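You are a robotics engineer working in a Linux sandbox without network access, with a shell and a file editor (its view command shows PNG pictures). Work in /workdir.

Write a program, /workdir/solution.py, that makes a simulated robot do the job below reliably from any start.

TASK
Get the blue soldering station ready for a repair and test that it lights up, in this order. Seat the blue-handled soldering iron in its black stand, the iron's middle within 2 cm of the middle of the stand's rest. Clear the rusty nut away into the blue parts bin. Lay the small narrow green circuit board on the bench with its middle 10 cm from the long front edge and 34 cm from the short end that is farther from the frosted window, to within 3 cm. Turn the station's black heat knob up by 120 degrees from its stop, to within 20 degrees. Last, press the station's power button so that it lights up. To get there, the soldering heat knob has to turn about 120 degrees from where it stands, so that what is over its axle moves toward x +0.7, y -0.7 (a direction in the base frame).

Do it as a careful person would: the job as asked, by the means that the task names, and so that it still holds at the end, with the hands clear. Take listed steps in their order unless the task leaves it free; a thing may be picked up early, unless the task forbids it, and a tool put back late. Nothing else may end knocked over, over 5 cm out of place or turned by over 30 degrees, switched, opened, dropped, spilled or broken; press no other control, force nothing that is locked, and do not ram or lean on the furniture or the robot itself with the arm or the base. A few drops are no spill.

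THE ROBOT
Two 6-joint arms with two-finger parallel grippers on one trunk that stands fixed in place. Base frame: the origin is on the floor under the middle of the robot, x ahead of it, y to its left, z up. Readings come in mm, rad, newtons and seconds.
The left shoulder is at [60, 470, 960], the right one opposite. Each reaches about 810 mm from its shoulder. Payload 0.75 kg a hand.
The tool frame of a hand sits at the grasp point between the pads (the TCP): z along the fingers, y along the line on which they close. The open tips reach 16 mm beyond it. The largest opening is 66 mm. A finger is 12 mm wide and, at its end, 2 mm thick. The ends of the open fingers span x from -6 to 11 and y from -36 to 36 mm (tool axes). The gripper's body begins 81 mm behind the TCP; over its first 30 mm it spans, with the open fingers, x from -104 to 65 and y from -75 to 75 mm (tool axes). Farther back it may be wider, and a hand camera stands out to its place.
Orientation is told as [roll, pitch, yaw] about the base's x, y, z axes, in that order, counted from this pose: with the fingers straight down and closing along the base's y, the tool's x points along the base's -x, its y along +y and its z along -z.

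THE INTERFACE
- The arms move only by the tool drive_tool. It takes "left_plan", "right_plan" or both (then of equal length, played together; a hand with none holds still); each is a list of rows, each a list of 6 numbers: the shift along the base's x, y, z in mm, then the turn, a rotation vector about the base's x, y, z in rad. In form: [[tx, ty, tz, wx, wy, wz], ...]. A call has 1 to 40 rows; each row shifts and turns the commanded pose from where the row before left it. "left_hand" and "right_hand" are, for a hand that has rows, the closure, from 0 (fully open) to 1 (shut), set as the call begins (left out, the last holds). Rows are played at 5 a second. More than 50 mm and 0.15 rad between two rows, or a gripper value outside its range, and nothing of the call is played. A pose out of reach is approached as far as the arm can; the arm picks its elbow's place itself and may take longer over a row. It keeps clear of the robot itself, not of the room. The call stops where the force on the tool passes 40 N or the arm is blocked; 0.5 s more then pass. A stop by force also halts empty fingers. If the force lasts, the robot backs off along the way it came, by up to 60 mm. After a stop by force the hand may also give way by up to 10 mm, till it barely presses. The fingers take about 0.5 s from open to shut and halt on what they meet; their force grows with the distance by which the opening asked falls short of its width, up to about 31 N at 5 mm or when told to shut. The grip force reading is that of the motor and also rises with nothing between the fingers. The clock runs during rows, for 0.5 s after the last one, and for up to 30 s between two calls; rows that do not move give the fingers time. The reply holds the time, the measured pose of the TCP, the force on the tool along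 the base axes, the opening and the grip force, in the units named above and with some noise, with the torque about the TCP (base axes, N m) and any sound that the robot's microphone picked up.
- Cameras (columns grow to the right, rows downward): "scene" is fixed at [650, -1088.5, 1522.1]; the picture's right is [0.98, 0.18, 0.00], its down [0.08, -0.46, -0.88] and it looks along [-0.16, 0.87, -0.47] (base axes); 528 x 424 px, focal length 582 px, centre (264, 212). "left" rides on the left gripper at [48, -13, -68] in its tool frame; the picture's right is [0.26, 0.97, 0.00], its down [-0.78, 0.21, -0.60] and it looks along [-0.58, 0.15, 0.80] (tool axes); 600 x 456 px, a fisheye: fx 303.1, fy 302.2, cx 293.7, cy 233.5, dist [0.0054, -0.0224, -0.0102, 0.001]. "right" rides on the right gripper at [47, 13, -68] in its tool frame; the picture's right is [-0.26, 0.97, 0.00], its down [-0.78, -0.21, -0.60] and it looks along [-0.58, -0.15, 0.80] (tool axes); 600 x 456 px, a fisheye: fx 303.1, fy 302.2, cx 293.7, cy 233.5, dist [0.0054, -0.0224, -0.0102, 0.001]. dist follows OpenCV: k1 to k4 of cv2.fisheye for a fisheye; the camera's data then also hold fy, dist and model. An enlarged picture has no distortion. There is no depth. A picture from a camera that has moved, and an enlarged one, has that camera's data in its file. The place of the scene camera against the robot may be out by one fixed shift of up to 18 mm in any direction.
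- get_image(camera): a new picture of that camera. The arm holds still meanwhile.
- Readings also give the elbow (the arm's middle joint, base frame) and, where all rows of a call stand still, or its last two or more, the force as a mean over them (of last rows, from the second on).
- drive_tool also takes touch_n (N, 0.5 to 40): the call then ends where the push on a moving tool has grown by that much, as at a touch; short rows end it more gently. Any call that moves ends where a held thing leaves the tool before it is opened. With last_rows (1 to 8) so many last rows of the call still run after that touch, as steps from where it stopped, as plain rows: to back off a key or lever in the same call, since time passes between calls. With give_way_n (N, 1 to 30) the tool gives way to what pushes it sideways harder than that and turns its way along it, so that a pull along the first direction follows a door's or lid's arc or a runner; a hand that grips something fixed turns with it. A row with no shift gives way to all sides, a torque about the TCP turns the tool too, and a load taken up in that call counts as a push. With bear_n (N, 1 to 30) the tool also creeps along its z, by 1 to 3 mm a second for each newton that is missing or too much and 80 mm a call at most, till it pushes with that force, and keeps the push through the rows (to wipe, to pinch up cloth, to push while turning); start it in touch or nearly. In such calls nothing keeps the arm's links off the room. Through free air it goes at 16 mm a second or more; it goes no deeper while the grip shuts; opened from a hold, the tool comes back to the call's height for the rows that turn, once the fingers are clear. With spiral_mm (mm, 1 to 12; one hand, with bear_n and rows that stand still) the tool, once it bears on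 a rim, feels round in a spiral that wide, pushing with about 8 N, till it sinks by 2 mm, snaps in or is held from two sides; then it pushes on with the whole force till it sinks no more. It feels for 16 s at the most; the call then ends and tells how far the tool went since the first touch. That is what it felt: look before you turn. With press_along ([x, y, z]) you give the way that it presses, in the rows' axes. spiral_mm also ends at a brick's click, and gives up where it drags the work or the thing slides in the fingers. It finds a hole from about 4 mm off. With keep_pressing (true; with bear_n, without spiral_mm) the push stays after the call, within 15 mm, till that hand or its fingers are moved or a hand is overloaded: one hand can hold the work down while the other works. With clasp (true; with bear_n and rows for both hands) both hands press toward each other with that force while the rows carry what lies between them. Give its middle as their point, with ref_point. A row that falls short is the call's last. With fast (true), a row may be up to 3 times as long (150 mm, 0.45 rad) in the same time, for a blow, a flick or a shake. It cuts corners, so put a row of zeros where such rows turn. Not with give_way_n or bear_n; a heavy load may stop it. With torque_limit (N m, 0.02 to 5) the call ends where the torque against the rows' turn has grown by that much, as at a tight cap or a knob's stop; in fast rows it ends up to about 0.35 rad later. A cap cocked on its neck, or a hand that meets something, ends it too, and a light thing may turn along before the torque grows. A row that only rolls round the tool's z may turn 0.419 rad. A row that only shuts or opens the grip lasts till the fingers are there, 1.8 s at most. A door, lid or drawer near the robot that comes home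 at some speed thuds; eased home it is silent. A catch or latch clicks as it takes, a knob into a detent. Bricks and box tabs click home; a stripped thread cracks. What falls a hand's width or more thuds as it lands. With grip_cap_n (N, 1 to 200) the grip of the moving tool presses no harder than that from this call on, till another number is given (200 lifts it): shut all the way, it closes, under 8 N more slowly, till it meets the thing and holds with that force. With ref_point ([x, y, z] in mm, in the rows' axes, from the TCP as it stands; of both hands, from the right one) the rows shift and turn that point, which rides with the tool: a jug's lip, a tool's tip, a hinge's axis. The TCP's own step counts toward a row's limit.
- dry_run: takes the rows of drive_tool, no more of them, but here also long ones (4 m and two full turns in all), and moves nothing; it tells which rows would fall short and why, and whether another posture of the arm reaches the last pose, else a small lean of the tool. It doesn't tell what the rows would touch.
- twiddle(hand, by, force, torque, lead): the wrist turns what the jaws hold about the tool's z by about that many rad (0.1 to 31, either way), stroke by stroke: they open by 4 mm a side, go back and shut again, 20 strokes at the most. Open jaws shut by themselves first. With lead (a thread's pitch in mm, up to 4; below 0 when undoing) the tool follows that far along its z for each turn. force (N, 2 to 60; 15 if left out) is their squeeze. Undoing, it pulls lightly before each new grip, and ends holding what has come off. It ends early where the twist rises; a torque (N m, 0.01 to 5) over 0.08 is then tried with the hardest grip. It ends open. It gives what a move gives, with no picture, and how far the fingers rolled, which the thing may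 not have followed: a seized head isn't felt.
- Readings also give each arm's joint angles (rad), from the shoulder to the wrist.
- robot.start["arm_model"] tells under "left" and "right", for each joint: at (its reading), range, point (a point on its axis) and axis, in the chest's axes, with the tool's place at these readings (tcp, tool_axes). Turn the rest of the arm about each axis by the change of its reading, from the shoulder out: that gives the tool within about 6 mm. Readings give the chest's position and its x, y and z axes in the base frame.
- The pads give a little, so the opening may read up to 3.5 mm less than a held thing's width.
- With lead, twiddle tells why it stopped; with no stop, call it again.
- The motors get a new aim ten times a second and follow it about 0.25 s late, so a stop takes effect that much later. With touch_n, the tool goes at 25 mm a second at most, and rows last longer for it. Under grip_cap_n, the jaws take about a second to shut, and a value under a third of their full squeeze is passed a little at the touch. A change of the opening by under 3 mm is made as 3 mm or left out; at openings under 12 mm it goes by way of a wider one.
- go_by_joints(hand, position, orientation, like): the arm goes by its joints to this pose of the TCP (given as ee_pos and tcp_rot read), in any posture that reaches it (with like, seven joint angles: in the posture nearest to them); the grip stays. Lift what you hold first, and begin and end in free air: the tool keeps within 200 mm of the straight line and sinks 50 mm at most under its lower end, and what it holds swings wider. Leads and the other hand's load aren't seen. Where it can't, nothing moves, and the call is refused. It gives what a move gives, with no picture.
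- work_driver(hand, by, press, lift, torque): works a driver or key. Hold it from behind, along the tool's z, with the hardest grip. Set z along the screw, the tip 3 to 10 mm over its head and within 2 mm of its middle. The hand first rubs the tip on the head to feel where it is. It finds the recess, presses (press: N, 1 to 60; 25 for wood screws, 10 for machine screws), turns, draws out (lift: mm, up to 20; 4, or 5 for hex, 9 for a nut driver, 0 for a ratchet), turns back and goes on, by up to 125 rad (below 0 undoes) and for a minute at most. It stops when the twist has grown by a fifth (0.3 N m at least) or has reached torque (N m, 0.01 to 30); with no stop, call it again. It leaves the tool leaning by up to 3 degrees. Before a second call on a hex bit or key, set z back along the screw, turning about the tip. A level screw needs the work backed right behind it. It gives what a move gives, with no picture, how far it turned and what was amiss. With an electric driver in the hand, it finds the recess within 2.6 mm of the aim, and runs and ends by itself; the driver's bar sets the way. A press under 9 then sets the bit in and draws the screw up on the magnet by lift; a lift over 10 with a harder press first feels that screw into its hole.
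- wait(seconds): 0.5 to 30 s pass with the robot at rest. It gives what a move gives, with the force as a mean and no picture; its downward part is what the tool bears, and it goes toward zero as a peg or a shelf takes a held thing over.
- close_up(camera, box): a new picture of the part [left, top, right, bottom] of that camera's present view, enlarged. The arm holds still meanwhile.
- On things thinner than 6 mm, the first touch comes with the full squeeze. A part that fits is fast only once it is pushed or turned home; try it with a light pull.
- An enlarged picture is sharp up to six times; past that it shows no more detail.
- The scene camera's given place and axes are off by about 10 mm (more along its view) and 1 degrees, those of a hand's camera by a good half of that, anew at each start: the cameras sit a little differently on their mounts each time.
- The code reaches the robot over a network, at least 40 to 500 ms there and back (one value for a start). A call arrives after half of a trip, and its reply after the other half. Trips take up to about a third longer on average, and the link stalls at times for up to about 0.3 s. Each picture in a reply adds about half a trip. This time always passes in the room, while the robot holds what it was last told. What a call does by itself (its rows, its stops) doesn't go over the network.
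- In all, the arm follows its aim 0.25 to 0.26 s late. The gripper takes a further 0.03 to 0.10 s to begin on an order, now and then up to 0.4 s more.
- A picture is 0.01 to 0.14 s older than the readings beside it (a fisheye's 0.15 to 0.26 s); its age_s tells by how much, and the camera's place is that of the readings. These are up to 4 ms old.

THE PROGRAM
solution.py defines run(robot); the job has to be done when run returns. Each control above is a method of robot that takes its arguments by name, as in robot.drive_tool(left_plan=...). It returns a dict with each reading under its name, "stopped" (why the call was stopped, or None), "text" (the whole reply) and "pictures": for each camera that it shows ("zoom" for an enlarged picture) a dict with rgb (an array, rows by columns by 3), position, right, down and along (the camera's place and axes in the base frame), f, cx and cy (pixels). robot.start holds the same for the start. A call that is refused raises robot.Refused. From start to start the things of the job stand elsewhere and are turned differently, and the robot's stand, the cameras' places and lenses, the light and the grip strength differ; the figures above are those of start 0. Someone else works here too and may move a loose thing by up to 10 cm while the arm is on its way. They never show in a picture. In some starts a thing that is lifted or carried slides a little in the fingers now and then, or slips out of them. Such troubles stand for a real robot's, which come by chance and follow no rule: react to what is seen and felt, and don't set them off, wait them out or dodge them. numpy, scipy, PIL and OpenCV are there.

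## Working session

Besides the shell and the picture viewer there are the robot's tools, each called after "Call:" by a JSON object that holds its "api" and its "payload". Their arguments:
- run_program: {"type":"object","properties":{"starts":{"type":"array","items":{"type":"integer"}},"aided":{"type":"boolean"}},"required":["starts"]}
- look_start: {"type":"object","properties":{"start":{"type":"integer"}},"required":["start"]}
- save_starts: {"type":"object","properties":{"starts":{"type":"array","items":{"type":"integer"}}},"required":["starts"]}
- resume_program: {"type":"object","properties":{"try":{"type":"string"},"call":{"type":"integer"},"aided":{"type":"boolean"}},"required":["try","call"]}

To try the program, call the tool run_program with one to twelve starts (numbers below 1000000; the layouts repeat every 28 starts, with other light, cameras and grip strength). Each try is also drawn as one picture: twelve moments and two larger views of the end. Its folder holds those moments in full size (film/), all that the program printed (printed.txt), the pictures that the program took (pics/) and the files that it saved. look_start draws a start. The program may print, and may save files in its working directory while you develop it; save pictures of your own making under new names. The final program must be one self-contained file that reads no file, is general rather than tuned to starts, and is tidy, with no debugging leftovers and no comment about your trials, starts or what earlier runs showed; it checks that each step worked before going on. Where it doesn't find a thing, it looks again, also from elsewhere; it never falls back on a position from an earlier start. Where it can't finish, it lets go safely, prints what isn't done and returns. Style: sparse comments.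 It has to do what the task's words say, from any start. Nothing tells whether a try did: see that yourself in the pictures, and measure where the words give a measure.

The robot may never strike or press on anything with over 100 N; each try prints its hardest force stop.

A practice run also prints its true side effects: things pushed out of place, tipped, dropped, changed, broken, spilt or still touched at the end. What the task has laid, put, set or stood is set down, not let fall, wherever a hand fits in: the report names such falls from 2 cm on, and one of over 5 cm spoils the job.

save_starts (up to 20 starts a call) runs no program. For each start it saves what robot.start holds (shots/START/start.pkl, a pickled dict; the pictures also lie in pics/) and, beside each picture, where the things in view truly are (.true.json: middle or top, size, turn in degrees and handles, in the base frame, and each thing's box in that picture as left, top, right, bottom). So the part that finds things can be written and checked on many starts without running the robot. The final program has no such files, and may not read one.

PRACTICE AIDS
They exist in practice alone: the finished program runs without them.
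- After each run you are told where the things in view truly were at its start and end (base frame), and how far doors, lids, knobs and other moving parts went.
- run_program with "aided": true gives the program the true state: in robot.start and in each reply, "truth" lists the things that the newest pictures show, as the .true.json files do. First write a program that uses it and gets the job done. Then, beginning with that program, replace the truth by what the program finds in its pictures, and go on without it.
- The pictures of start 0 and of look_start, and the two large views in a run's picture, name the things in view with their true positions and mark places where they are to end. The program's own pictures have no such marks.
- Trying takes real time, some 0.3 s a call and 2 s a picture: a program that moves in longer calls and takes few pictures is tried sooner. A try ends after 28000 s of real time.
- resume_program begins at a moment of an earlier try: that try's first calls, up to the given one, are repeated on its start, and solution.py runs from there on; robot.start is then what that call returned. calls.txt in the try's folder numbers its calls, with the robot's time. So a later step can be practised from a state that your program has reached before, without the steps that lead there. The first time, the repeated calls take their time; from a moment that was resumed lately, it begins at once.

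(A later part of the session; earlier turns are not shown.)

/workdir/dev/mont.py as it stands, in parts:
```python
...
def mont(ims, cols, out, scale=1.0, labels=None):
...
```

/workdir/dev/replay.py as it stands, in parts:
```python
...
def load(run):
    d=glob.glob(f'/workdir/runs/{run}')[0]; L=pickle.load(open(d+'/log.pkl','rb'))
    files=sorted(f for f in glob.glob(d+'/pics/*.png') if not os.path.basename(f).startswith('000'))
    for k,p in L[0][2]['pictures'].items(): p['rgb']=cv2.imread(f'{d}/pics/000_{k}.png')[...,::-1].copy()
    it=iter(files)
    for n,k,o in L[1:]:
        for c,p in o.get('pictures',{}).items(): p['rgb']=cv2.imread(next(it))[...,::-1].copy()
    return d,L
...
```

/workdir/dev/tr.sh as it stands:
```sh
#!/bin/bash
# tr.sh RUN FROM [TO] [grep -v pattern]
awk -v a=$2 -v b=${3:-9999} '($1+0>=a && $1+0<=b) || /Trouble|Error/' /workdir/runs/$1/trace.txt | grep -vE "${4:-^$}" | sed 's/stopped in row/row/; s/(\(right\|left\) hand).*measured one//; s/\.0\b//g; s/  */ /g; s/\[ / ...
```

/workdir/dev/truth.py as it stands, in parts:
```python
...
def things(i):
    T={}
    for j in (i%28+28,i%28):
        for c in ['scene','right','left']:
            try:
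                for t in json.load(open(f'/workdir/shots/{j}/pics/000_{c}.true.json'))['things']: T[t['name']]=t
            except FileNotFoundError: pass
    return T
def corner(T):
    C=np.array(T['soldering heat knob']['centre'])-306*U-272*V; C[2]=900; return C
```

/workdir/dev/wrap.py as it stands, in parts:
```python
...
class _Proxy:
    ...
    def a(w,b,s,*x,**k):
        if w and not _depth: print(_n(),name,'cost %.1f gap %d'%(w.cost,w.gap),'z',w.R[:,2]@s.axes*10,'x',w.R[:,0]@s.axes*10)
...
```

View /workdir/dev/a.png

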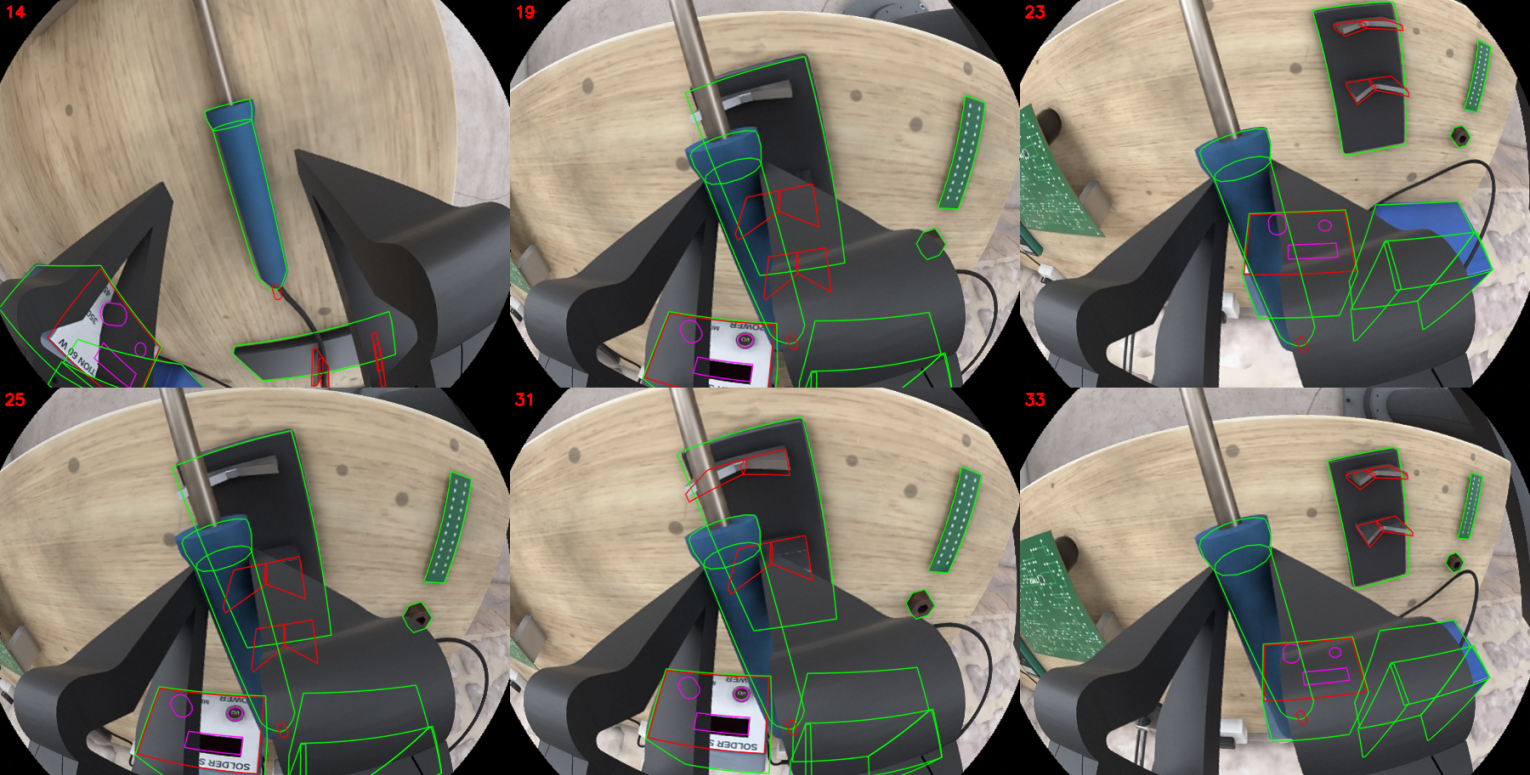

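```bash
cd /workdir && grep TRUTH runs/014_start7/trace.txt | sed -n '6,10p' | cut -c1-150; python3 dev/replay.py 014_start7 14 19 27 29 32 35 && dev/tr.sh 014_start11 12 999 'locate' | cut -c1-120 | tail -62
```

```text
14 TRUTH ldering iron [490.0, -297.0, 911.0] -45.0 [893.0, 929.0] iron stand [321.0, -200.0, 931.0] 54.0  rusty nut [364.0, -45.0, 906.0] -112.0 [900.
19 TRUTH ldering iron [330.0, -206.0, 981.0] -35.0 [957.0, 1005.0] iron stand [321.0, -200.0, 931.0] 54.0  rusty nut [364.0, -45.0, 906.0] -112.0 [900
27 TRUTH ldering iron [318.0, -197.0, 946.0] -33.0 [900.0, 992.0] iron stand [323.0, -202.0, 931.0] 55.0  rusty nut [364.0, -45.0, 906.0] -112.0 [900.
29 TRUTH ldering iron [318.0, -197.0, 946.0] -33.0 [900.0, 992.0] iron stand [323.0, -202.0, 931.0] 55.0  rusty nut [364.0, -45.0, 906.0] -112.0 [900.
32 TRUTH ldering iron [318.0, -197.0, 946.0] -33.0 [900.0, 992.0] iron stand [323.0, -202.0, 931.0] 55.0  rusty nut [364.0, -45.0, 906.0] -112.0 [900.
12 gap 50 -> 50 0
13 move right 28 calls 1 at [570. -159. 956.] err [0. 0.9 -0.4] F [-23. -21. -4.] gap 50 
14 TRUTH ldering iron [589, -178, 911] -45 [893, 929] iron stand [507, -32, 931] 132 rusty nut [392, 37, 906] -133 [900,
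14 find iron False [319.7 144.1 11. ] yaw 1 q 0.70 seen 1.00 moved [0. 0. 0.]
15 move right 26 calls 1 at [590. -289. 1075.] err [-0. -0.4 0.8] F [9. 4. -1.] gap 50 
16 TRUTH ldering iron [589, -178, 911] -45 [893, 929] iron stand [507, -32, 931] 132 rusty nut [392, 37, 906] -133 [900,
16 find iron True [317.7 143.1 11. ] yaw 0 q 0.69 seen 1.00 moved [-2. -1. 0.]
16 iron_way cost 27.3 gap 50 z [5.9 0.7 -8.1] x [-8.1 0.5 -5.9]
17 move right 26 calls 1 at [567. -158. 957.] err [-0.7 0.8 0.6] F [-12. -14. -2.] gap 50 
18 TRUTH ldering iron [589, -178, 911] -45 [893, 929] iron stand [507, -32, 931] 132 rusty nut [392, 37, 906] -133 [900,
18 find iron True [315.2 145.1 11. ] yaw -1 q 0.81 seen 0.48 moved [-2.5 2. 0. ]
19 move right 4 calls 1 at [581. -164. 935.] err [0.3 2.3 0.4] F [-25. -24. -5.] gap 50 
20 move right 4 calls 1 at [589. -171. 921.] err [-0.1 1. 1.6] F [2. 5. 6.] gap 50 
21 gap 0 -> 17.2 33.6
21 seat_way cost 16.9 gap 36 z [0.9 4.9 -8.7] x [0.2 -8.7 -4.9]
22 move right 37 calls 1 at [516. -23. 987.] err [-1.4 0.7 -3.8] F [-14. -17. -6.] gap 17.2 
23 TRUTH ldering iron [518, -20, 977] 44 [952, 1003] iron stand [507, -32, 931] 132 rusty nut [392, 37, 906] -133 [900, 
23 load iron was [4.1 0. 9.4] now [-0.2 -0. 9.2] turn [-0. -4.6 -0. ] q 0.94 
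23 find stand True [158.9 190.2 31. ] yaw -96 q 0.89 seen 0.16 moved [-0.1 -2. 0. ]
24 move right 3 calls 1 at [514. -27. 963.] err [-0.5 0.5 -1.3] F [-12. -14. -4.] gap 17.2 
26 move right 5 calls 2 at [514. -26. 948.] err [-0.7 2.2 5.1] F [8. 11. 14.] gap 17.2 
27 move right 4 calls 1 at [519. -23. 948.] err [-1.1 0.6 3.9] F [-24. -25. -4.] gap 17.1 
28 gap 36 -> 36.1 0.1
29 move right 6 calls 1 at [503. -32. 988.] err [0. 0.3 1.3] F [22. 24. 4.] gap 36.1 
30 gap 66 -> 65.9 0
31 move right 9 calls 1 at [430. -40. 1079.] err [-0.3 0.9 4.9] F [14. 16. 4.] gap 65.9 
32 TRUTH ldering iron [510, -31, 948] 43 [900, 995] iron stand [514, -29, 931] 130 rusty nut [392, 37, 906] -133 [900, 9
33 move right 15 calls 1 at [500. -110. 1074.] err [-0.1 0.1 0.4] F [-13. -12. -6.] gap 65.9 
34 TRUTH ldering iron [510, -31, 948] 43 [900, 995] iron stand [514, -29, 931] 130 rusty nut [392, 37, 906] -133 [900, 9
34 find stand True [160.2 197.6 31. ] yaw -94 q 0.84 seen 0.58 moved [1.3 7.4 0. ]
34 iron_offset [7. 0.7 19. ] ('q 0.93', 'dir', array([-9.4, -0.3, 3.4]))
34 iron_way cost 97.8 gap 50 z [-3.6 8.1 -4.6] x [-3.1 -5.7 -7.6]
35 gap 50 -> 50 0.1
36 move right 21 calls 1 at [501. -75. 976.] err [1.4 -1.5 -0.4] F [-2. -0. 4.] gap 50 
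37 TRUTH ldering iron [510, -31, 948] 43 [900, 995] iron stand [514, -29, 931] 130 rusty nut [392, 37, 906] -133 [900, 9
37 find iron True [152.9 197. 11. ] yaw 91 q 0.99 seen 0.51 moved [-7.5 6.4 -39. ]
37 iron_way cost 110.1 gap 42 z [-2.2 5.9 -7.8] x [-1.4 -8.1 -5.7]
38 gap 42 -> 42 0
39 move right 15 calls 1 at [499. -52. 958.] err [-0.7 0.1 0.7] F [-13. -11. -0.] gap 42 
40 TRUTH ldering iron [510, -31, 948] 43 [900, 995] iron stand [514, -29, 931] 130 rusty nut [392, 37, 906] -133 [900, 9
40 find iron True [159. 202.2 11. ] yaw 89 q 0.99 seen 0.72 moved [6.1 5.3 0. ]
44 move right 4 calls 4 at [518. -39. 943.] err [3.4 -1.2 6.4] F [-4. -9. 8.] gap 41.9 
46 move right 5 calls 2 at [526. -30. 934.] err [6.6 -2.5 11.7] F [9. 1. 16.] gap 41.7 
47 gap 0 -> 21.8 32.7
47 seat_way cost 15.2 gap 36 z [-0.4 5.3 -8.5] x [-1.2 -8.4 -5.2]
48 move right 9 calls 1 at [526. -22. 1003.] err [-0.7 -0.8 -1.8] F [-23. -22. -10.] gap 17.4 
49 TRUTH ldering iron [514, -31, 1016] 32 [976, 1056] iron stand [509, -22, 931] 130 rusty nut [392, 37, 906] -133 [900,
49 load iron was [14.1 0. 19.2] now [3.4 0. 14.8] turn [0. -12.6 0. ] q 0.98 
49 find stand False [160.2 197.6 31. ] yaw -94 q 0.84 seen 0.58 moved [0. 0. 0.]
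50 move right 11 calls 1 at [523. -153. 1073.] err [-0.4 1.2 -0.6] F [23. 18. 7.] gap 17.4 
51 TRUTH ldering iron [512, -159, 1087] 48 [1064, 1110] iron stand [509, -22, 931] 130 rusty nut [392, 37, 906] -133 [90
51 load iron was [3.4 0. 14.8] now [2.8 0. 10.9] turn [-0. -2.3 -0. ] q 0.95 
51 find stand True [151.9 199.7 31. ] yaw -96 q 0.81 seen 0.60 moved [-8.4 2.1 0. ]
 raise Trouble(f"the place for the {NAMES[load.shape]} cannot be reached")
<run_path>.Trouble: the place for the iron cannot be reached
```

View /workdir/dev/a.png

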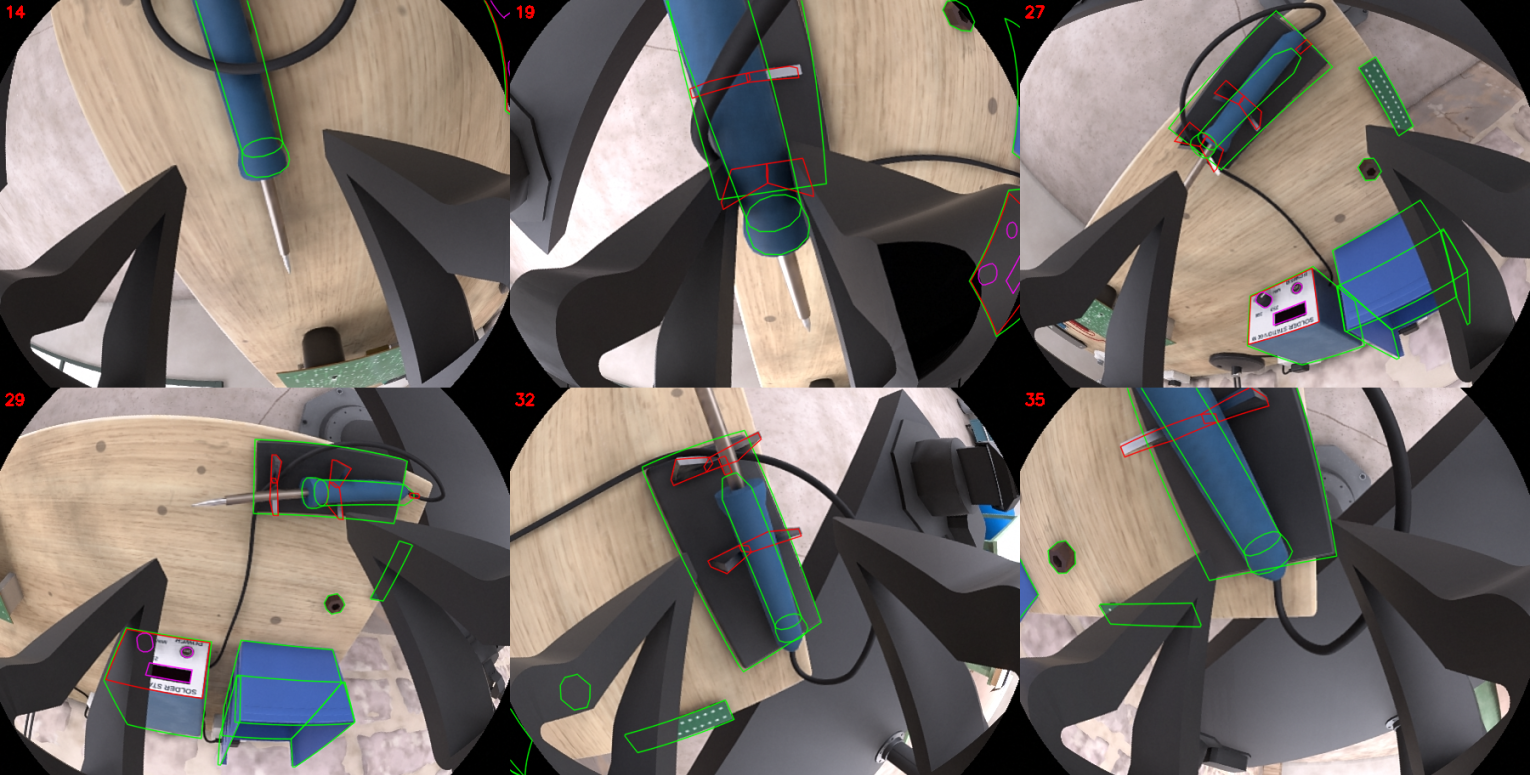

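```bash
cd /workdir && cat dev/exp_seat.py; for r in runs/013_*; do echo $r; grep -E "TRUTH|offset|RES" $r/trace.txt | cut -c1-130 | tail -12; done; cat dev/truth.py
```

```text
_WATCH=('soldering iron','iron stand')
def _run(robot):
    global SEAT,DIP
    self=Job(robot); self.survey(); arm=self.right
    for seat,dip in (((15,0,10),0),((10,0,4),8),((-5,0,8.5),0),((12.5,0,10),0)):
        SEAT,DIP=np.array(seat,float),np.radians(dip); _say('SEAT',seat)
        self.pick(arm, IRON, self.iron_way, (13, 24))
        self.lead = None
        way = self.carry(arm, STAND, self.seat_way)
        self.straight(arm, way.at(0.45), within=2.5)
        self.straight(arm, way.at(-0.02), step=4, within=3, tries=2)
        arm.snap()
        self.let_go(arm, way.gap)
        p, R = arm.pose
        self.straight(arm, (p - 45 * R[:, 2], R))
        arm.set_gap(50)
        views = self.look_round(arm, self.things[STAND].p, (-25, 25))
        offset = self.iron_offset(views)
        self.trace()
runs/013_start11
11 TRUTH ldering iron [589.0, -178.0, 911.0] -45.0 [893.0, 929.0] iron stand [507.0, -32.0, 931.0] 132.0 
14 TRUTH ldering iron [589.0, -178.0, 911.0] -45.0 [893.0, 929.0] iron stand [507.0, -32.0, 931.0] 132.0 
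19 TRUTH ldering iron [498.0, -41.0, 985.0] -138.0 [966.0, 1004.0] iron stand [507.0, -32.0, 931.0] 132.0 
26 TRUTH ldering iron [496.0, -41.0, 945.0] -140.0 [925.0, 965.0] iron stand [507.0, -32.0, 931.0] 132.0 
31 TRUTH ldering iron [496.0, -42.0, 943.0] -137.0 [927.0, 959.0] iron stand [507.0, -32.0, 931.0] 132.0 
35 TRUTH ldering iron [496.0, -42.0, 943.0] -137.0 [927.0, 959.0] iron stand [507.0, -32.0, 931.0] 132.0 
35 iron_offset [17.7  0.4  7.3] ('q 0.71', 'dir', array([ 9.9,  0.5, -1.2]))
38 TRUTH ldering iron [496.0, -42.0, 943.0] -137.0 [927.0, 959.0] iron stand [507.0, -32.0, 931.0] 132.0 
48 TRUTH ldering iron [497.0, -43.0, 943.0] -136.0 [928.0, 959.0] iron stand [508.0, -33.0, 931.0] 132.0 
52 TRUTH ldering iron [497.0, -43.0, 943.0] -136.0 [928.0, 959.0] iron stand [508.0, -33.0, 931.0] 132.0 
59 TRUTH ldering iron [502.0, -44.0, 990.0] -137.0 [971.0, 1009.0] iron stand [510.0, -39.0, 931.0] 135.0 
63 TRUTH ldering iron [653.0, -130.0, 911.0] -56.0 [893.0, 929.0] iron stand [510.0, -39.0, 931.0] 135.0 
runs/013_start26
51 TRUTH ldering iron [439.0, -176.0, 936.0] -135.0 [909.0, 962.0] iron stand [447.0, -168.0, 931.0] -45.0 
56 TRUTH ldering iron [449.0, -167.0, 984.0] -138.0 [963.0, 1004.0] iron stand [446.0, -167.0, 931.0] -46.0 
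60 TRUTH ldering iron [449.0, -163.0, 941.0] -134.0 [921.0, 961.0] iron stand [446.0, -167.0, 931.0] -46.0 
65 TRUTH ldering iron [450.0, -165.0, 939.0] -131.0 [914.0, 964.0] iron stand [446.0, -167.0, 931.0] -46.0 
67 TRUTH ldering iron [450.0, -165.0, 939.0] -131.0 [914.0, 964.0] iron stand [446.0, -167.0, 931.0] -46.0 
67 iron_offset [ 3.5 -4.1  9.3] ('q 0.88', 'dir', array([-10. ,  -0.2,  -0.8]))
69 TRUTH ldering iron [450.0, -165.0, 939.0] -131.0 [914.0, 964.0] iron stand [446.0, -167.0, 931.0] -46.0 
75 TRUTH ldering iron [435.0, -176.0, 984.0] -133.0 [958.0, 1011.0] iron stand [446.0, -167.0, 931.0] -46.0 
78 TRUTH ldering iron [440.0, -175.0, 941.0] -137.0 [922.0, 961.0] iron stand [446.0, -167.0, 931.0] -46.0 
83 TRUTH ldering iron [438.0, -176.0, 936.0] -134.0 [909.0, 963.0] iron stand [446.0, -167.0, 931.0] -46.0 
85 TRUTH ldering iron [438.0, -176.0, 936.0] -134.0 [909.0, 963.0] iron stand [446.0, -167.0, 931.0] -46.0 
85 iron_offset [-12.5  -0.6   4.6] ('q 0.90', 'dir', array([-9.9, -0.5, -1.1]))
runs/013_start4
66 TRUTH ldering iron [439.0, -178.0, 943.0] -143.0 [902.0, 985.0] iron stand [434.0, -194.0, 931.0] -32.0 
66 iron_offset [19.2  3.6 10.3] ('q 0.85', 'dir', array([-9.3,  2.7,  2.4]))
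68 TRUTH ldering iron [439.0, -178.0, 943.0] -143.0 [902.0, 985.0] iron stand [434.0, -194.0, 931.0] -32.0 
75 TRUTH ldering iron [439.0, -178.0, 943.0] -142.0 [902.0, 985.0] iron stand [434.0, -194.0, 931.0] -32.0 
77 TRUTH ldering iron [439.0, -178.0, 943.0] -142.0 [902.0, 985.0] iron stand [434.0, -194.0, 931.0] -32.0 
82 TRUTH ldering iron [421.0, -206.0, 998.0] -126.0 [967.0, 1028.0] iron stand [451.0, -201.0, 931.0] -18.0 
84 TRUTH ldering iron [477.0, -250.0, 1086.0] -123.0 [1056.0, 1116.0] iron stand [451.0, -201.0, 931.0] -18.0 
86 TRUTH ldering iron [465.0, -155.0, 983.0] -109.0 [964.0, 1001.0] iron stand [451.0, -201.0, 931.0] -18.0 
89 TRUTH ldering iron [464.0, -157.0, 941.0] -109.0 [927.0, 954.0] iron stand [451.0, -201.0, 931.0] -18.0 
94 TRUTH ldering iron [468.0, -154.0, 930.0] -117.0 [895.0, 964.0] iron stand [451.0, -201.0, 931.0] -18.0 
96 TRUTH ldering iron [468.0, -154.0, 930.0] -117.0 [895.0, 964.0] iron stand [451.0, -201.0, 931.0] -18.0 
96 iron_offset [ 4.3  3.6 -2.4] ('q 0.84', 'dir', array([ 9.8, -1.2,  1.6]))
runs/013_start7
3 TRUTH ldering iron [490.0, -297.0, 911.0] -45.0 [893.0, 929.0] iron stand [321.0, -200.0, 931.0] 54.0 
5 TRUTH ldering iron [490.0, -297.0, 911.0] -45.0 [893.0, 929.0] iron stand [321.0, -200.0, 931.0] 54.0 
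7 TRUTH ldering iron [490.0, -297.0, 911.0] -45.0 [893.0, 929.0] iron stand [321.0, -200.0, 931.0] 54.0 
import json, numpy as np
U=np.array([1,-1,0])/2**.5; V=np.array([1,1,0])/2**.5
def things(i):
    T={}
    for j in (i%28+28,i%28):
        for c in ['scene','right','left']:
            try:
                for t in json.load(open(f'/workdir/shots/{j}/pics/000_{c}.true.json'))['things']: T[t['name']]=t
            except FileNotFoundError: pass
    return T
def corner(T):
    C=np.array(T['soldering heat knob']['centre'])-306*U-272*V; C[2]=900; return C
```

```bash
cd /workdir && ls runs/014_start11 runs/014_start11/film; grep -E "iron_offset|seat_way" runs/014_start0/trace.txt runs/01[012]*/trace.txt | cut -c1-150
```

```text
runs/014_start11:
calls.txt
film
film.png
log.pkl
pics
printed.txt
solution.py
trace.txt

runs/014_start11/film:
00_0s.png
01_7s.png
02_24s.png
03_31s.png
04_45s.png
05_50s.png
06_64s.png
07_70s.png
08_88s.png
09_95s.png
10_109s.png
11_113s.png
runs/014_start0/trace.txt:17 seat_way cost 2.6 gap 36 z [ 0.1  2.  -9.8] x [-8.9 -4.4 -1. ]
runs/014_start0/trace.txt:32 iron_offset [ 7.5 -0.4  5.5] ('q 0.85', 'dir', array([10. ,  0.4, -0.8]))
runs/010_start0/trace.txt:20 seat_way cost 2.2 room 15.5 gap 40 z [-0.9  1.6 -9.8] x [-8.6 -5.2 -0.1]
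runs/010_start0/trace.txt:22 seat_way cost 2.2 room 15.5 gap 40 z [-0.9  1.6 -9.8] x [-8.6 -5.2 -0.1]
runs/010_start4/trace.txt:19 seat_way cost 3.0 room 14.5 gap 40 z [ -0.8  -0.2 -10. ] x [-2.9  9.6  0.1]
runs/010_start4/trace.txt:21 seat_way cost 3.0 room 14.5 gap 40 z [ -0.8  -0.2 -10. ] x [-2.9  9.6  0.1]
runs/011_start0/trace.txt:18 seat_way cost 2.5 gap 36 z [-0.3  1.9 -9.8] x [-8.7 -4.9 -0.7]
runs/011_start0/trace.txt:24 seat_way cost 2.3 gap 36 z [  0.4  -0.5 -10. ] x [-5.2  8.5 -0.7]
runs/011_start0/trace.txt:    way = self.carry(arm, STAND, self.seat_way)
runs/011_start4/trace.txt:17 seat_way cost 3.0 gap 36 z [  0.1  -0.7 -10. ] x [ 2.4 -9.7  0.7]
runs/011_start4/trace.txt:21 seat_way cost 3.0 gap 36 z [  0.1  -0.7 -10. ] x [ 2.3 -9.7  0.7]
runs/011_start4/trace.txt:25 seat_way cost 3.1 gap 36 z [  0.1  -0.7 -10. ] x [ 2.2 -9.7  0.7]
runs/011_start4/trace.txt:29 seat_way cost 3.0 gap 36 z [  0.1  -0.7 -10. ] x [ 2.3 -9.7  0.7]
runs/011_start4/trace.txt:33 seat_way cost 3.1 gap 36 z [  0.1  -0.7 -10. ] x [ 2.2 -9.7  0.7]
runs/011_start4/trace.txt:    way = self.carry(arm, STAND, self.seat_way)
runs/012_start0/trace.txt:20 seat_way cost 2.4 gap 36 z [-0.2  1.8 -9.8] x [-8.9 -4.4 -0.6]
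runs/012_start0/trace.txt:32 iron_offset [6.2 4.1 9.5] ('q 0.91', 'dir', array([9.8, 1.8, 0.5]))
runs/012_start4/trace.txt:17 seat_way cost 3.0 gap 36 z [  0.2  -0.7 -10. ] x [ 2.4 -9.7  0.7]
runs/012_start4/trace.txt:29 iron_offset [ 5.6 -5.1 15.7] ('q 0.87', 'dir', array([-9.3, -2.1,  2.9]))
runs/012_start4/trace.txt:36 seat_way cost 4.5 gap 36 z [-1.3  1.2 -9.9] x [ 2.7 -9.5 -1.5]
runs/012_start4/trace.txt:47 iron_offset [ 4.7 -3.4 17. ] ('q 0.86', 'dir', array([-9.3, -2.3,  3. ]))
runs/012_start4/trace.txt:55 seat_way cost 4.5 gap 36 z [-0.4  1.4 -9.9] x [ 2.6 -9.6 -1.4]
runs/012_start4/trace.txt:66 iron_offset [ 0.6 -5.7 17.5] ('q 0.84', 'dir', array([-9.2, -2.8,  2.7]))
runs/012_start4/trace.txt:72 seat_way cost 4.0 gap 36 z [-0.3  1.4 -9.9] x [ 2.4 -9.6 -1.4]
runs/012_start4/trace.txt:83 iron_offset [ 3.1 -3.  16.5] ('q 0.84', 'dir', array([-9.4, -2.1,  2.7]))
runs/012_start4/trace.txt:89 seat_way cost 4.2 gap 36 z [-2.   1.  -9.7] x [ 2.4 -9.6 -1.4]
runs/012_start4/trace.txt:101 iron_offset [10.9 -6.4 14.2] ('q 0.84', 'dir', array([-8.8, -3.7,  2.8]))
```

```bash
cd /workdir && python3 -c "import mujoco" ; grep -E "TRUTH|offset|SEAT" runs/013_start4/trace.txt | cut -c1-130 | sed -n '6,24p'; cat dev/mont.py; python3 - <<'E'
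import sys; sys.path.insert(0,'dev')
import cv2,glob,mont
ims=[]
for r,k in (('014_start7',-1),('014_start11',7),('013_start11',5),('013_start26',-1),('012_start4',-1),('014_start0',-1)):
    f=sorted(glob.glob(f'runs/{r}/film/*.png'))[k]; im=cv2.imread(f); print(f,im.shape); ims.append(im[...,::-1])
mont.mont(ims,3,'dev/a.png',0.8,list(range(6)))
E
```

```text
SEAT (15, 0, 10)
14 TRUTH ldering iron [620.0, -302.0, 911.0] -44.0 [893.0, 929.0] iron stand [436.0, -192.0, 931.0] -31.0 
19 TRUTH ldering iron [429.0, -206.0, 984.0] -122.0 [965.0, 1002.0] iron stand [436.0, -192.0, 931.0] -31.0 
22 TRUTH ldering iron [431.0, -204.0, 943.0] -121.0 [920.0, 966.0] iron stand [436.0, -192.0, 931.0] -31.0 
27 TRUTH ldering iron [428.0, -201.0, 937.0] -125.0 [915.0, 960.0] iron stand [437.0, -192.0, 931.0] -31.0 
29 TRUTH ldering iron [428.0, -201.0, 937.0] -125.0 [915.0, 960.0] iron stand [437.0, -192.0, 931.0] -31.0 
29 iron_offset [-15.1   4.7   4.3] ('q 0.90', 'dir', array([-9.9,  0.6, -0.9]))
SEAT (10, 0, 4)
32 TRUTH ldering iron [428.0, -201.0, 937.0] -125.0 [915.0, 960.0] iron stand [437.0, -192.0, 931.0] -31.0 
37 TRUTH ldering iron [434.0, -201.0, 979.0] -121.0 [954.0, 1004.0] iron stand [435.0, -192.0, 931.0] -31.0 
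41 TRUTH ldering iron [426.0, -202.0, 936.0] -124.0 [912.0, 961.0] iron stand [434.0, -193.0, 931.0] -31.0 
46 TRUTH ldering iron [426.0, -202.0, 936.0] -124.0 [912.0, 961.0] iron stand [434.0, -193.0, 931.0] -31.0 
48 TRUTH ldering iron [426.0, -202.0, 936.0] -124.0 [912.0, 961.0] iron stand [434.0, -193.0, 931.0] -31.0 
48 iron_offset [-14.   -1.2   3.9] ('q 0.90', 'dir', array([-9.9, -0.3, -1.2]))
SEAT (-5, 0, 8.5)
51 TRUTH ldering iron [426.0, -202.0, 936.0] -124.0 [912.0, 961.0] iron stand [434.0, -193.0, 931.0] -31.0 
56 TRUTH ldering iron [434.0, -188.0, 983.0] -125.0 [966.0, 1000.0] iron stand [434.0, -194.0, 931.0] -32.0 
59 TRUTH ldering iron [437.0, -186.0, 941.0] -126.0 [925.0, 957.0] iron stand [434.0, -194.0, 931.0] -32.0 
64 TRUTH ldering iron [439.0, -178.0, 943.0] -143.0 [902.0, 985.0] iron stand [434.0, -194.0, 931.0] -32.0 
import cv2, numpy as np, sys
def mont(ims, cols, out, scale=1.0, labels=None):
    ims=[cv2.imread(i) if isinstance(i,str) else i for i in ims]
    h=max(i.shape[0] for i in ims); w=max(i.shape[1] for i in ims)
    rows=(len(ims)+cols-1)//cols
    M=np.zeros((rows*h,cols*w,3),np.uint8)
    for k,i in enumerate(ims):
        i=i.copy()
        if labels: cv2.putText(i,str(labels[k]),(5,20),0,0.6,(0,0,255),2)
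        M[k//cols*h:k//cols*h+i.shape[0],k%cols*w:k%cols*w+i.shape[1]]=i
    if scale!=1: M=cv2.resize(M,None,fx=scale,fy=scale,interpolation=cv2.INTER_AREA if scale<1 else cv2.INTER_CUBIC)
    cv2.imwrite(out,M)
if __name__=='__main__':
    out=sys.argv[1]; cols=int(sys.argv[2]); sc=float(sys.argv[3]); fs=sys.argv[4:]
    mont(fs,cols,out,sc,[f.split('/')[-3][-10:]+'/'+f.split('/')[-1][:-4] if f.count('/')>1 else f for f in fs])
runs/014_start7/film/11_140s.png (400, 640, 3)
runs/014_start11/film/07_70s.png (400, 640, 3)
runs/013_start11/film/05_55s.png (400, 640, 3)
runs/013_start26/film/11_184s.png (400, 640, 3)
runs/012_start4/film/11_208s.png (400, 640, 3)
runs/014_start0/film/11_262s.png (400, 640, 3)
```

View /workdir/dev/a.png

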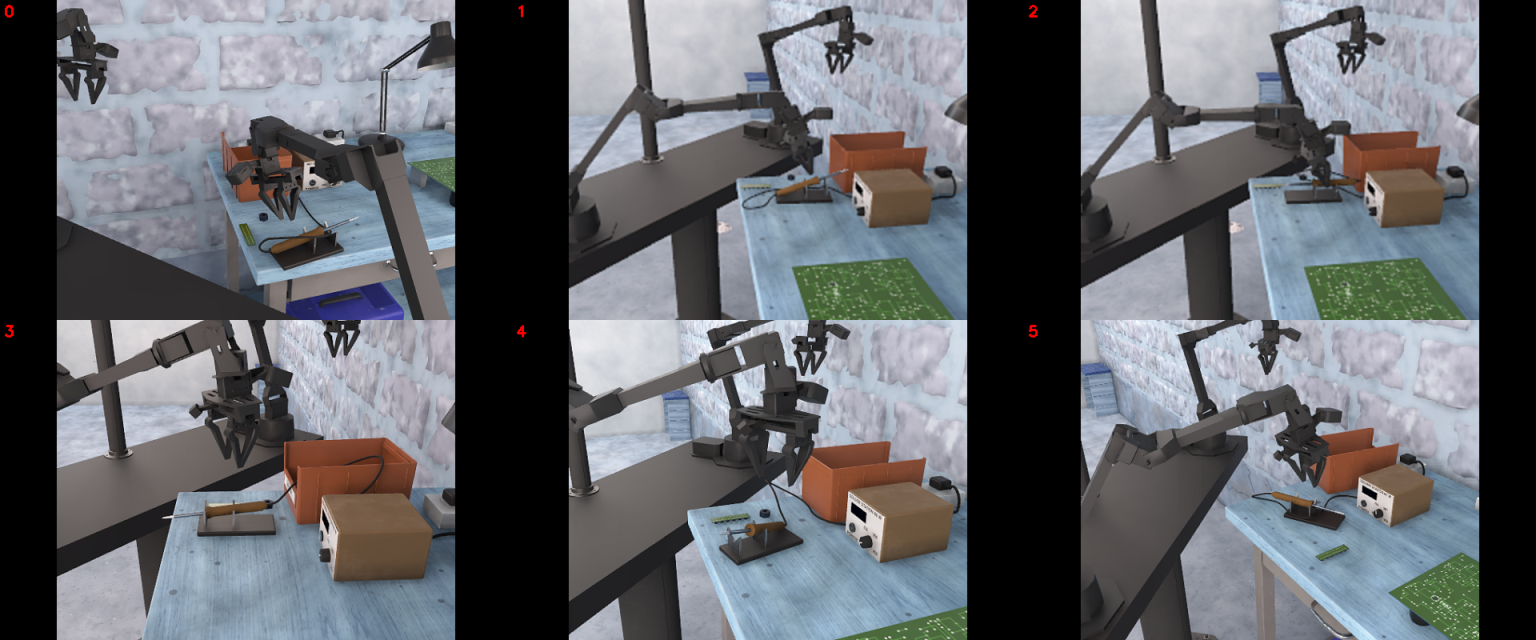

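```bash
cd /workdir && python3 -c "import mujoco; print(mujoco.__version__)" 2>&1 | tail -1; python3 - <<'E'
import sys; sys.path.insert(0,'dev')
import truth,numpy as np,cv2,json,mont
ims=[]
for i in range(28):
    T=truth.things(i); C=truth.corner(T); s=T['iron stand']; r=T['soldering iron']
    P=lambda t:np.array(t.get('centre') or t.get('top'))-C
    print(i,'stand %d,%d long %d | iron %d,%d yaw %d'%(P(s)@truth.U,P(s)@truth.V,(s['yaw']+135+180)%360-180,P(r)@truth.U,P(r)@truth.V,r['yaw']+45),end=' ;; ' if i%2==0 else '\n')
    best=None
    for j in (i,i+28):
        try: d=json.load(open(f'shots/{j}/pics/000_right.json')); im=cv2.imread(f'shots/{j}/pics/000_right.png')
        except: continue
        break
    ims.append(im[60:420,60:540])
mont.mont(ims,7,'dev/a.png',0.56,[str(i) for i in range(28)])
E
```

```text
3.10.0
0 stand 161,144 long 28 | iron 332,49 yaw 1 ;; 1 stand 168,31 long 127 | iron 403,79 yaw 0
2 stand 128,42 long 91 | iron 325,236 yaw 0 ;; 3 stand 187,42 long 162 | iron 399,37 yaw 0
4 stand 223,72 long 104 | iron 431,124 yaw 1 ;; 5 stand 136,100 long 80 | iron 330,103 yaw 0
6 stand 129,43 long 89 | iron 378,238 yaw -1 ;; 7 stand 148,35 long -171 | iron 336,86 yaw 0
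8 stand 149,93 long -72 | iron 406,17 yaw 0 ;; 9 stand 193,35 long 106 | iron 424,197 yaw 0
10 stand 171,143 long -103 | iron 303,255 yaw 0 ;; 11 stand 161,185 long -93 | iron 322,139 yaw 0
12 stand 213,114 long 96 | iron 437,27 yaw 1 ;; 13 stand 194,160 long 146 | iron 415,40 yaw 0
14 stand 170,98 long 75 | iron 452,23 yaw 0 ;; 15 stand 143,103 long 3 | iron 362,34 yaw 0
16 stand 162,83 long -86 | iron 397,32 yaw 0 ;; 17 stand 182,189 long -123 | iron 342,19 yaw 1
18 stand 115,113 long 93 | iron 395,91 yaw 0 ;; 19 stand 138,179 long 29 | iron 400,43 yaw 1
20 stand 124,194 long -90 | iron 342,57 yaw 0 ;; 21 stand 187,171 long -113 | iron 434,225 yaw 0
22 stand 172,121 long -131 | iron 380,105 yaw 0 ;; 23 stand 193,70 long -165 | iron 390,79 yaw 0
24 stand 135,22 long 9 | iron 316,152 yaw 1 ;; 25 stand 171,76 long 84 | iron 399,24 yaw 0
26 stand 164,99 long 90 | iron 334,103 yaw 2 ;; 27 stand 124,104 long -72 | iron 409,78 yaw 0
```

View /workdir/dev/a.png

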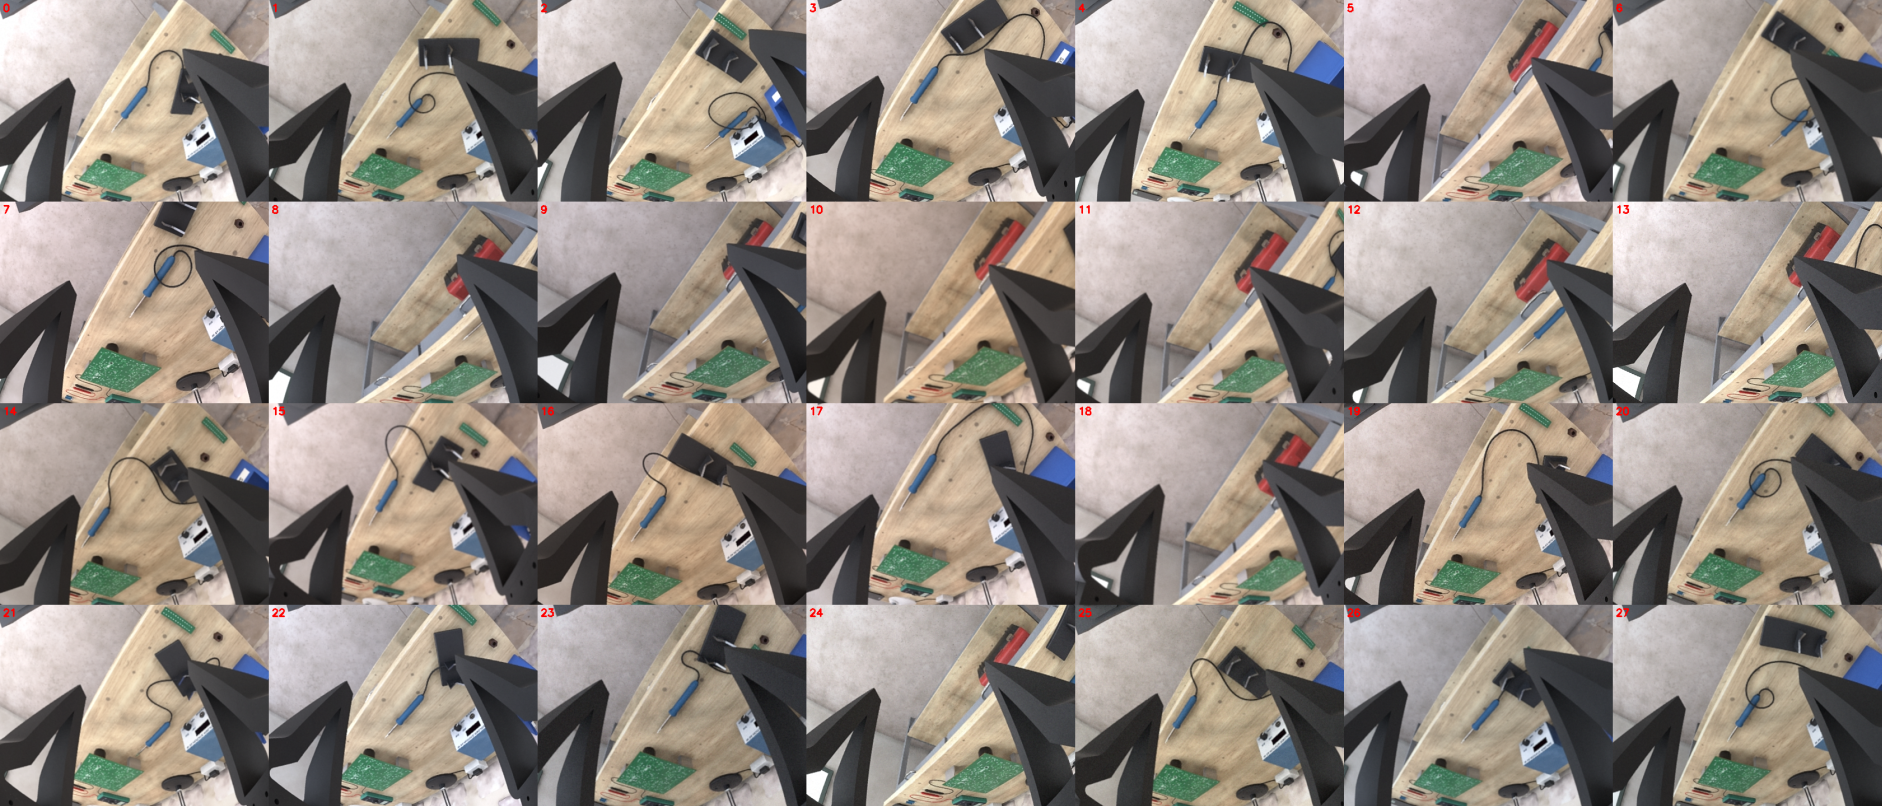

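```bash
cd /workdir && cat dev/ed.py && cat src/a_kin.py | sed -n 1,60p
```

```text
def sub(f,a,b,n=1):
    f='/workdir/src/'+f if '/' not in f else f
    s=open(f).read(); assert s.count(a)>=1,(f,a); open(f,'w').write(s.replace(a,b,n))
def between(f,a,b,new):
    f='/workdir/src/'+f if '/' not in f else f
    s=open(f).read(); i=s.index(a); j=s.index(b,i+1) if b else len(s); open(f,'w').write(s[:i]+new+s[j:])
"""Ready the soldering station: iron into its stand, nut into the bin, board to its place, heat up, power on."""
import copy
import functools
import itertools

import cv2
import numpy as np
from scipy.optimize import least_squares
from scipy.sparse.csgraph import connected_components
from scipy.spatial import cKDTree
from scipy.spatial.transform import Rotation

TOP = 900.0
UP = np.array([0.0, 0.0, 1.0])


class Trouble(Exception):
    pass


def unit(v):
    return np.asarray(v, float) / np.linalg.norm(v)


def degrees(first, last, step):
    return np.radians(np.arange(first, last + step / 2, step))


def turn(axis, angle):
    return Rotation.from_rotvec(unit(axis) * angle).as_matrix()


def rotvec(R):
    return Rotation.from_matrix(R).as_rotvec()


def rx(a):
    c, s = np.cos(a), np.sin(a)
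    return np.array([[1, 0, 0], [0, c, -s], [0, s, c]])


def ry(a):
    c, s = np.cos(a), np.sin(a)
    return np.array([[c, 0, s], [0, 1, 0], [-s, 0, c]])


def rz(a):
    c, s = np.cos(a), np.sin(a)
    return np.array([[c, -s, 0], [s, c, 0], [0, 0, 1]])


# ---------------------------------------------------------------- kinematics

DOWN = np.diag([-1.0, 1.0, -1.0])
SHOULDER = {"left": np.array([60, 470, 960.0]), "right": np.array([60, -470, 960.0])}
UPPER, KINK, FORE, HAND = np.hypot(60, 300), np.arctan2(60, 300), 300.0, 199.8


def hand_rot(heading, tilt=0.0):
    return rz(heading) @ ry(-tilt) @ DOWN
```

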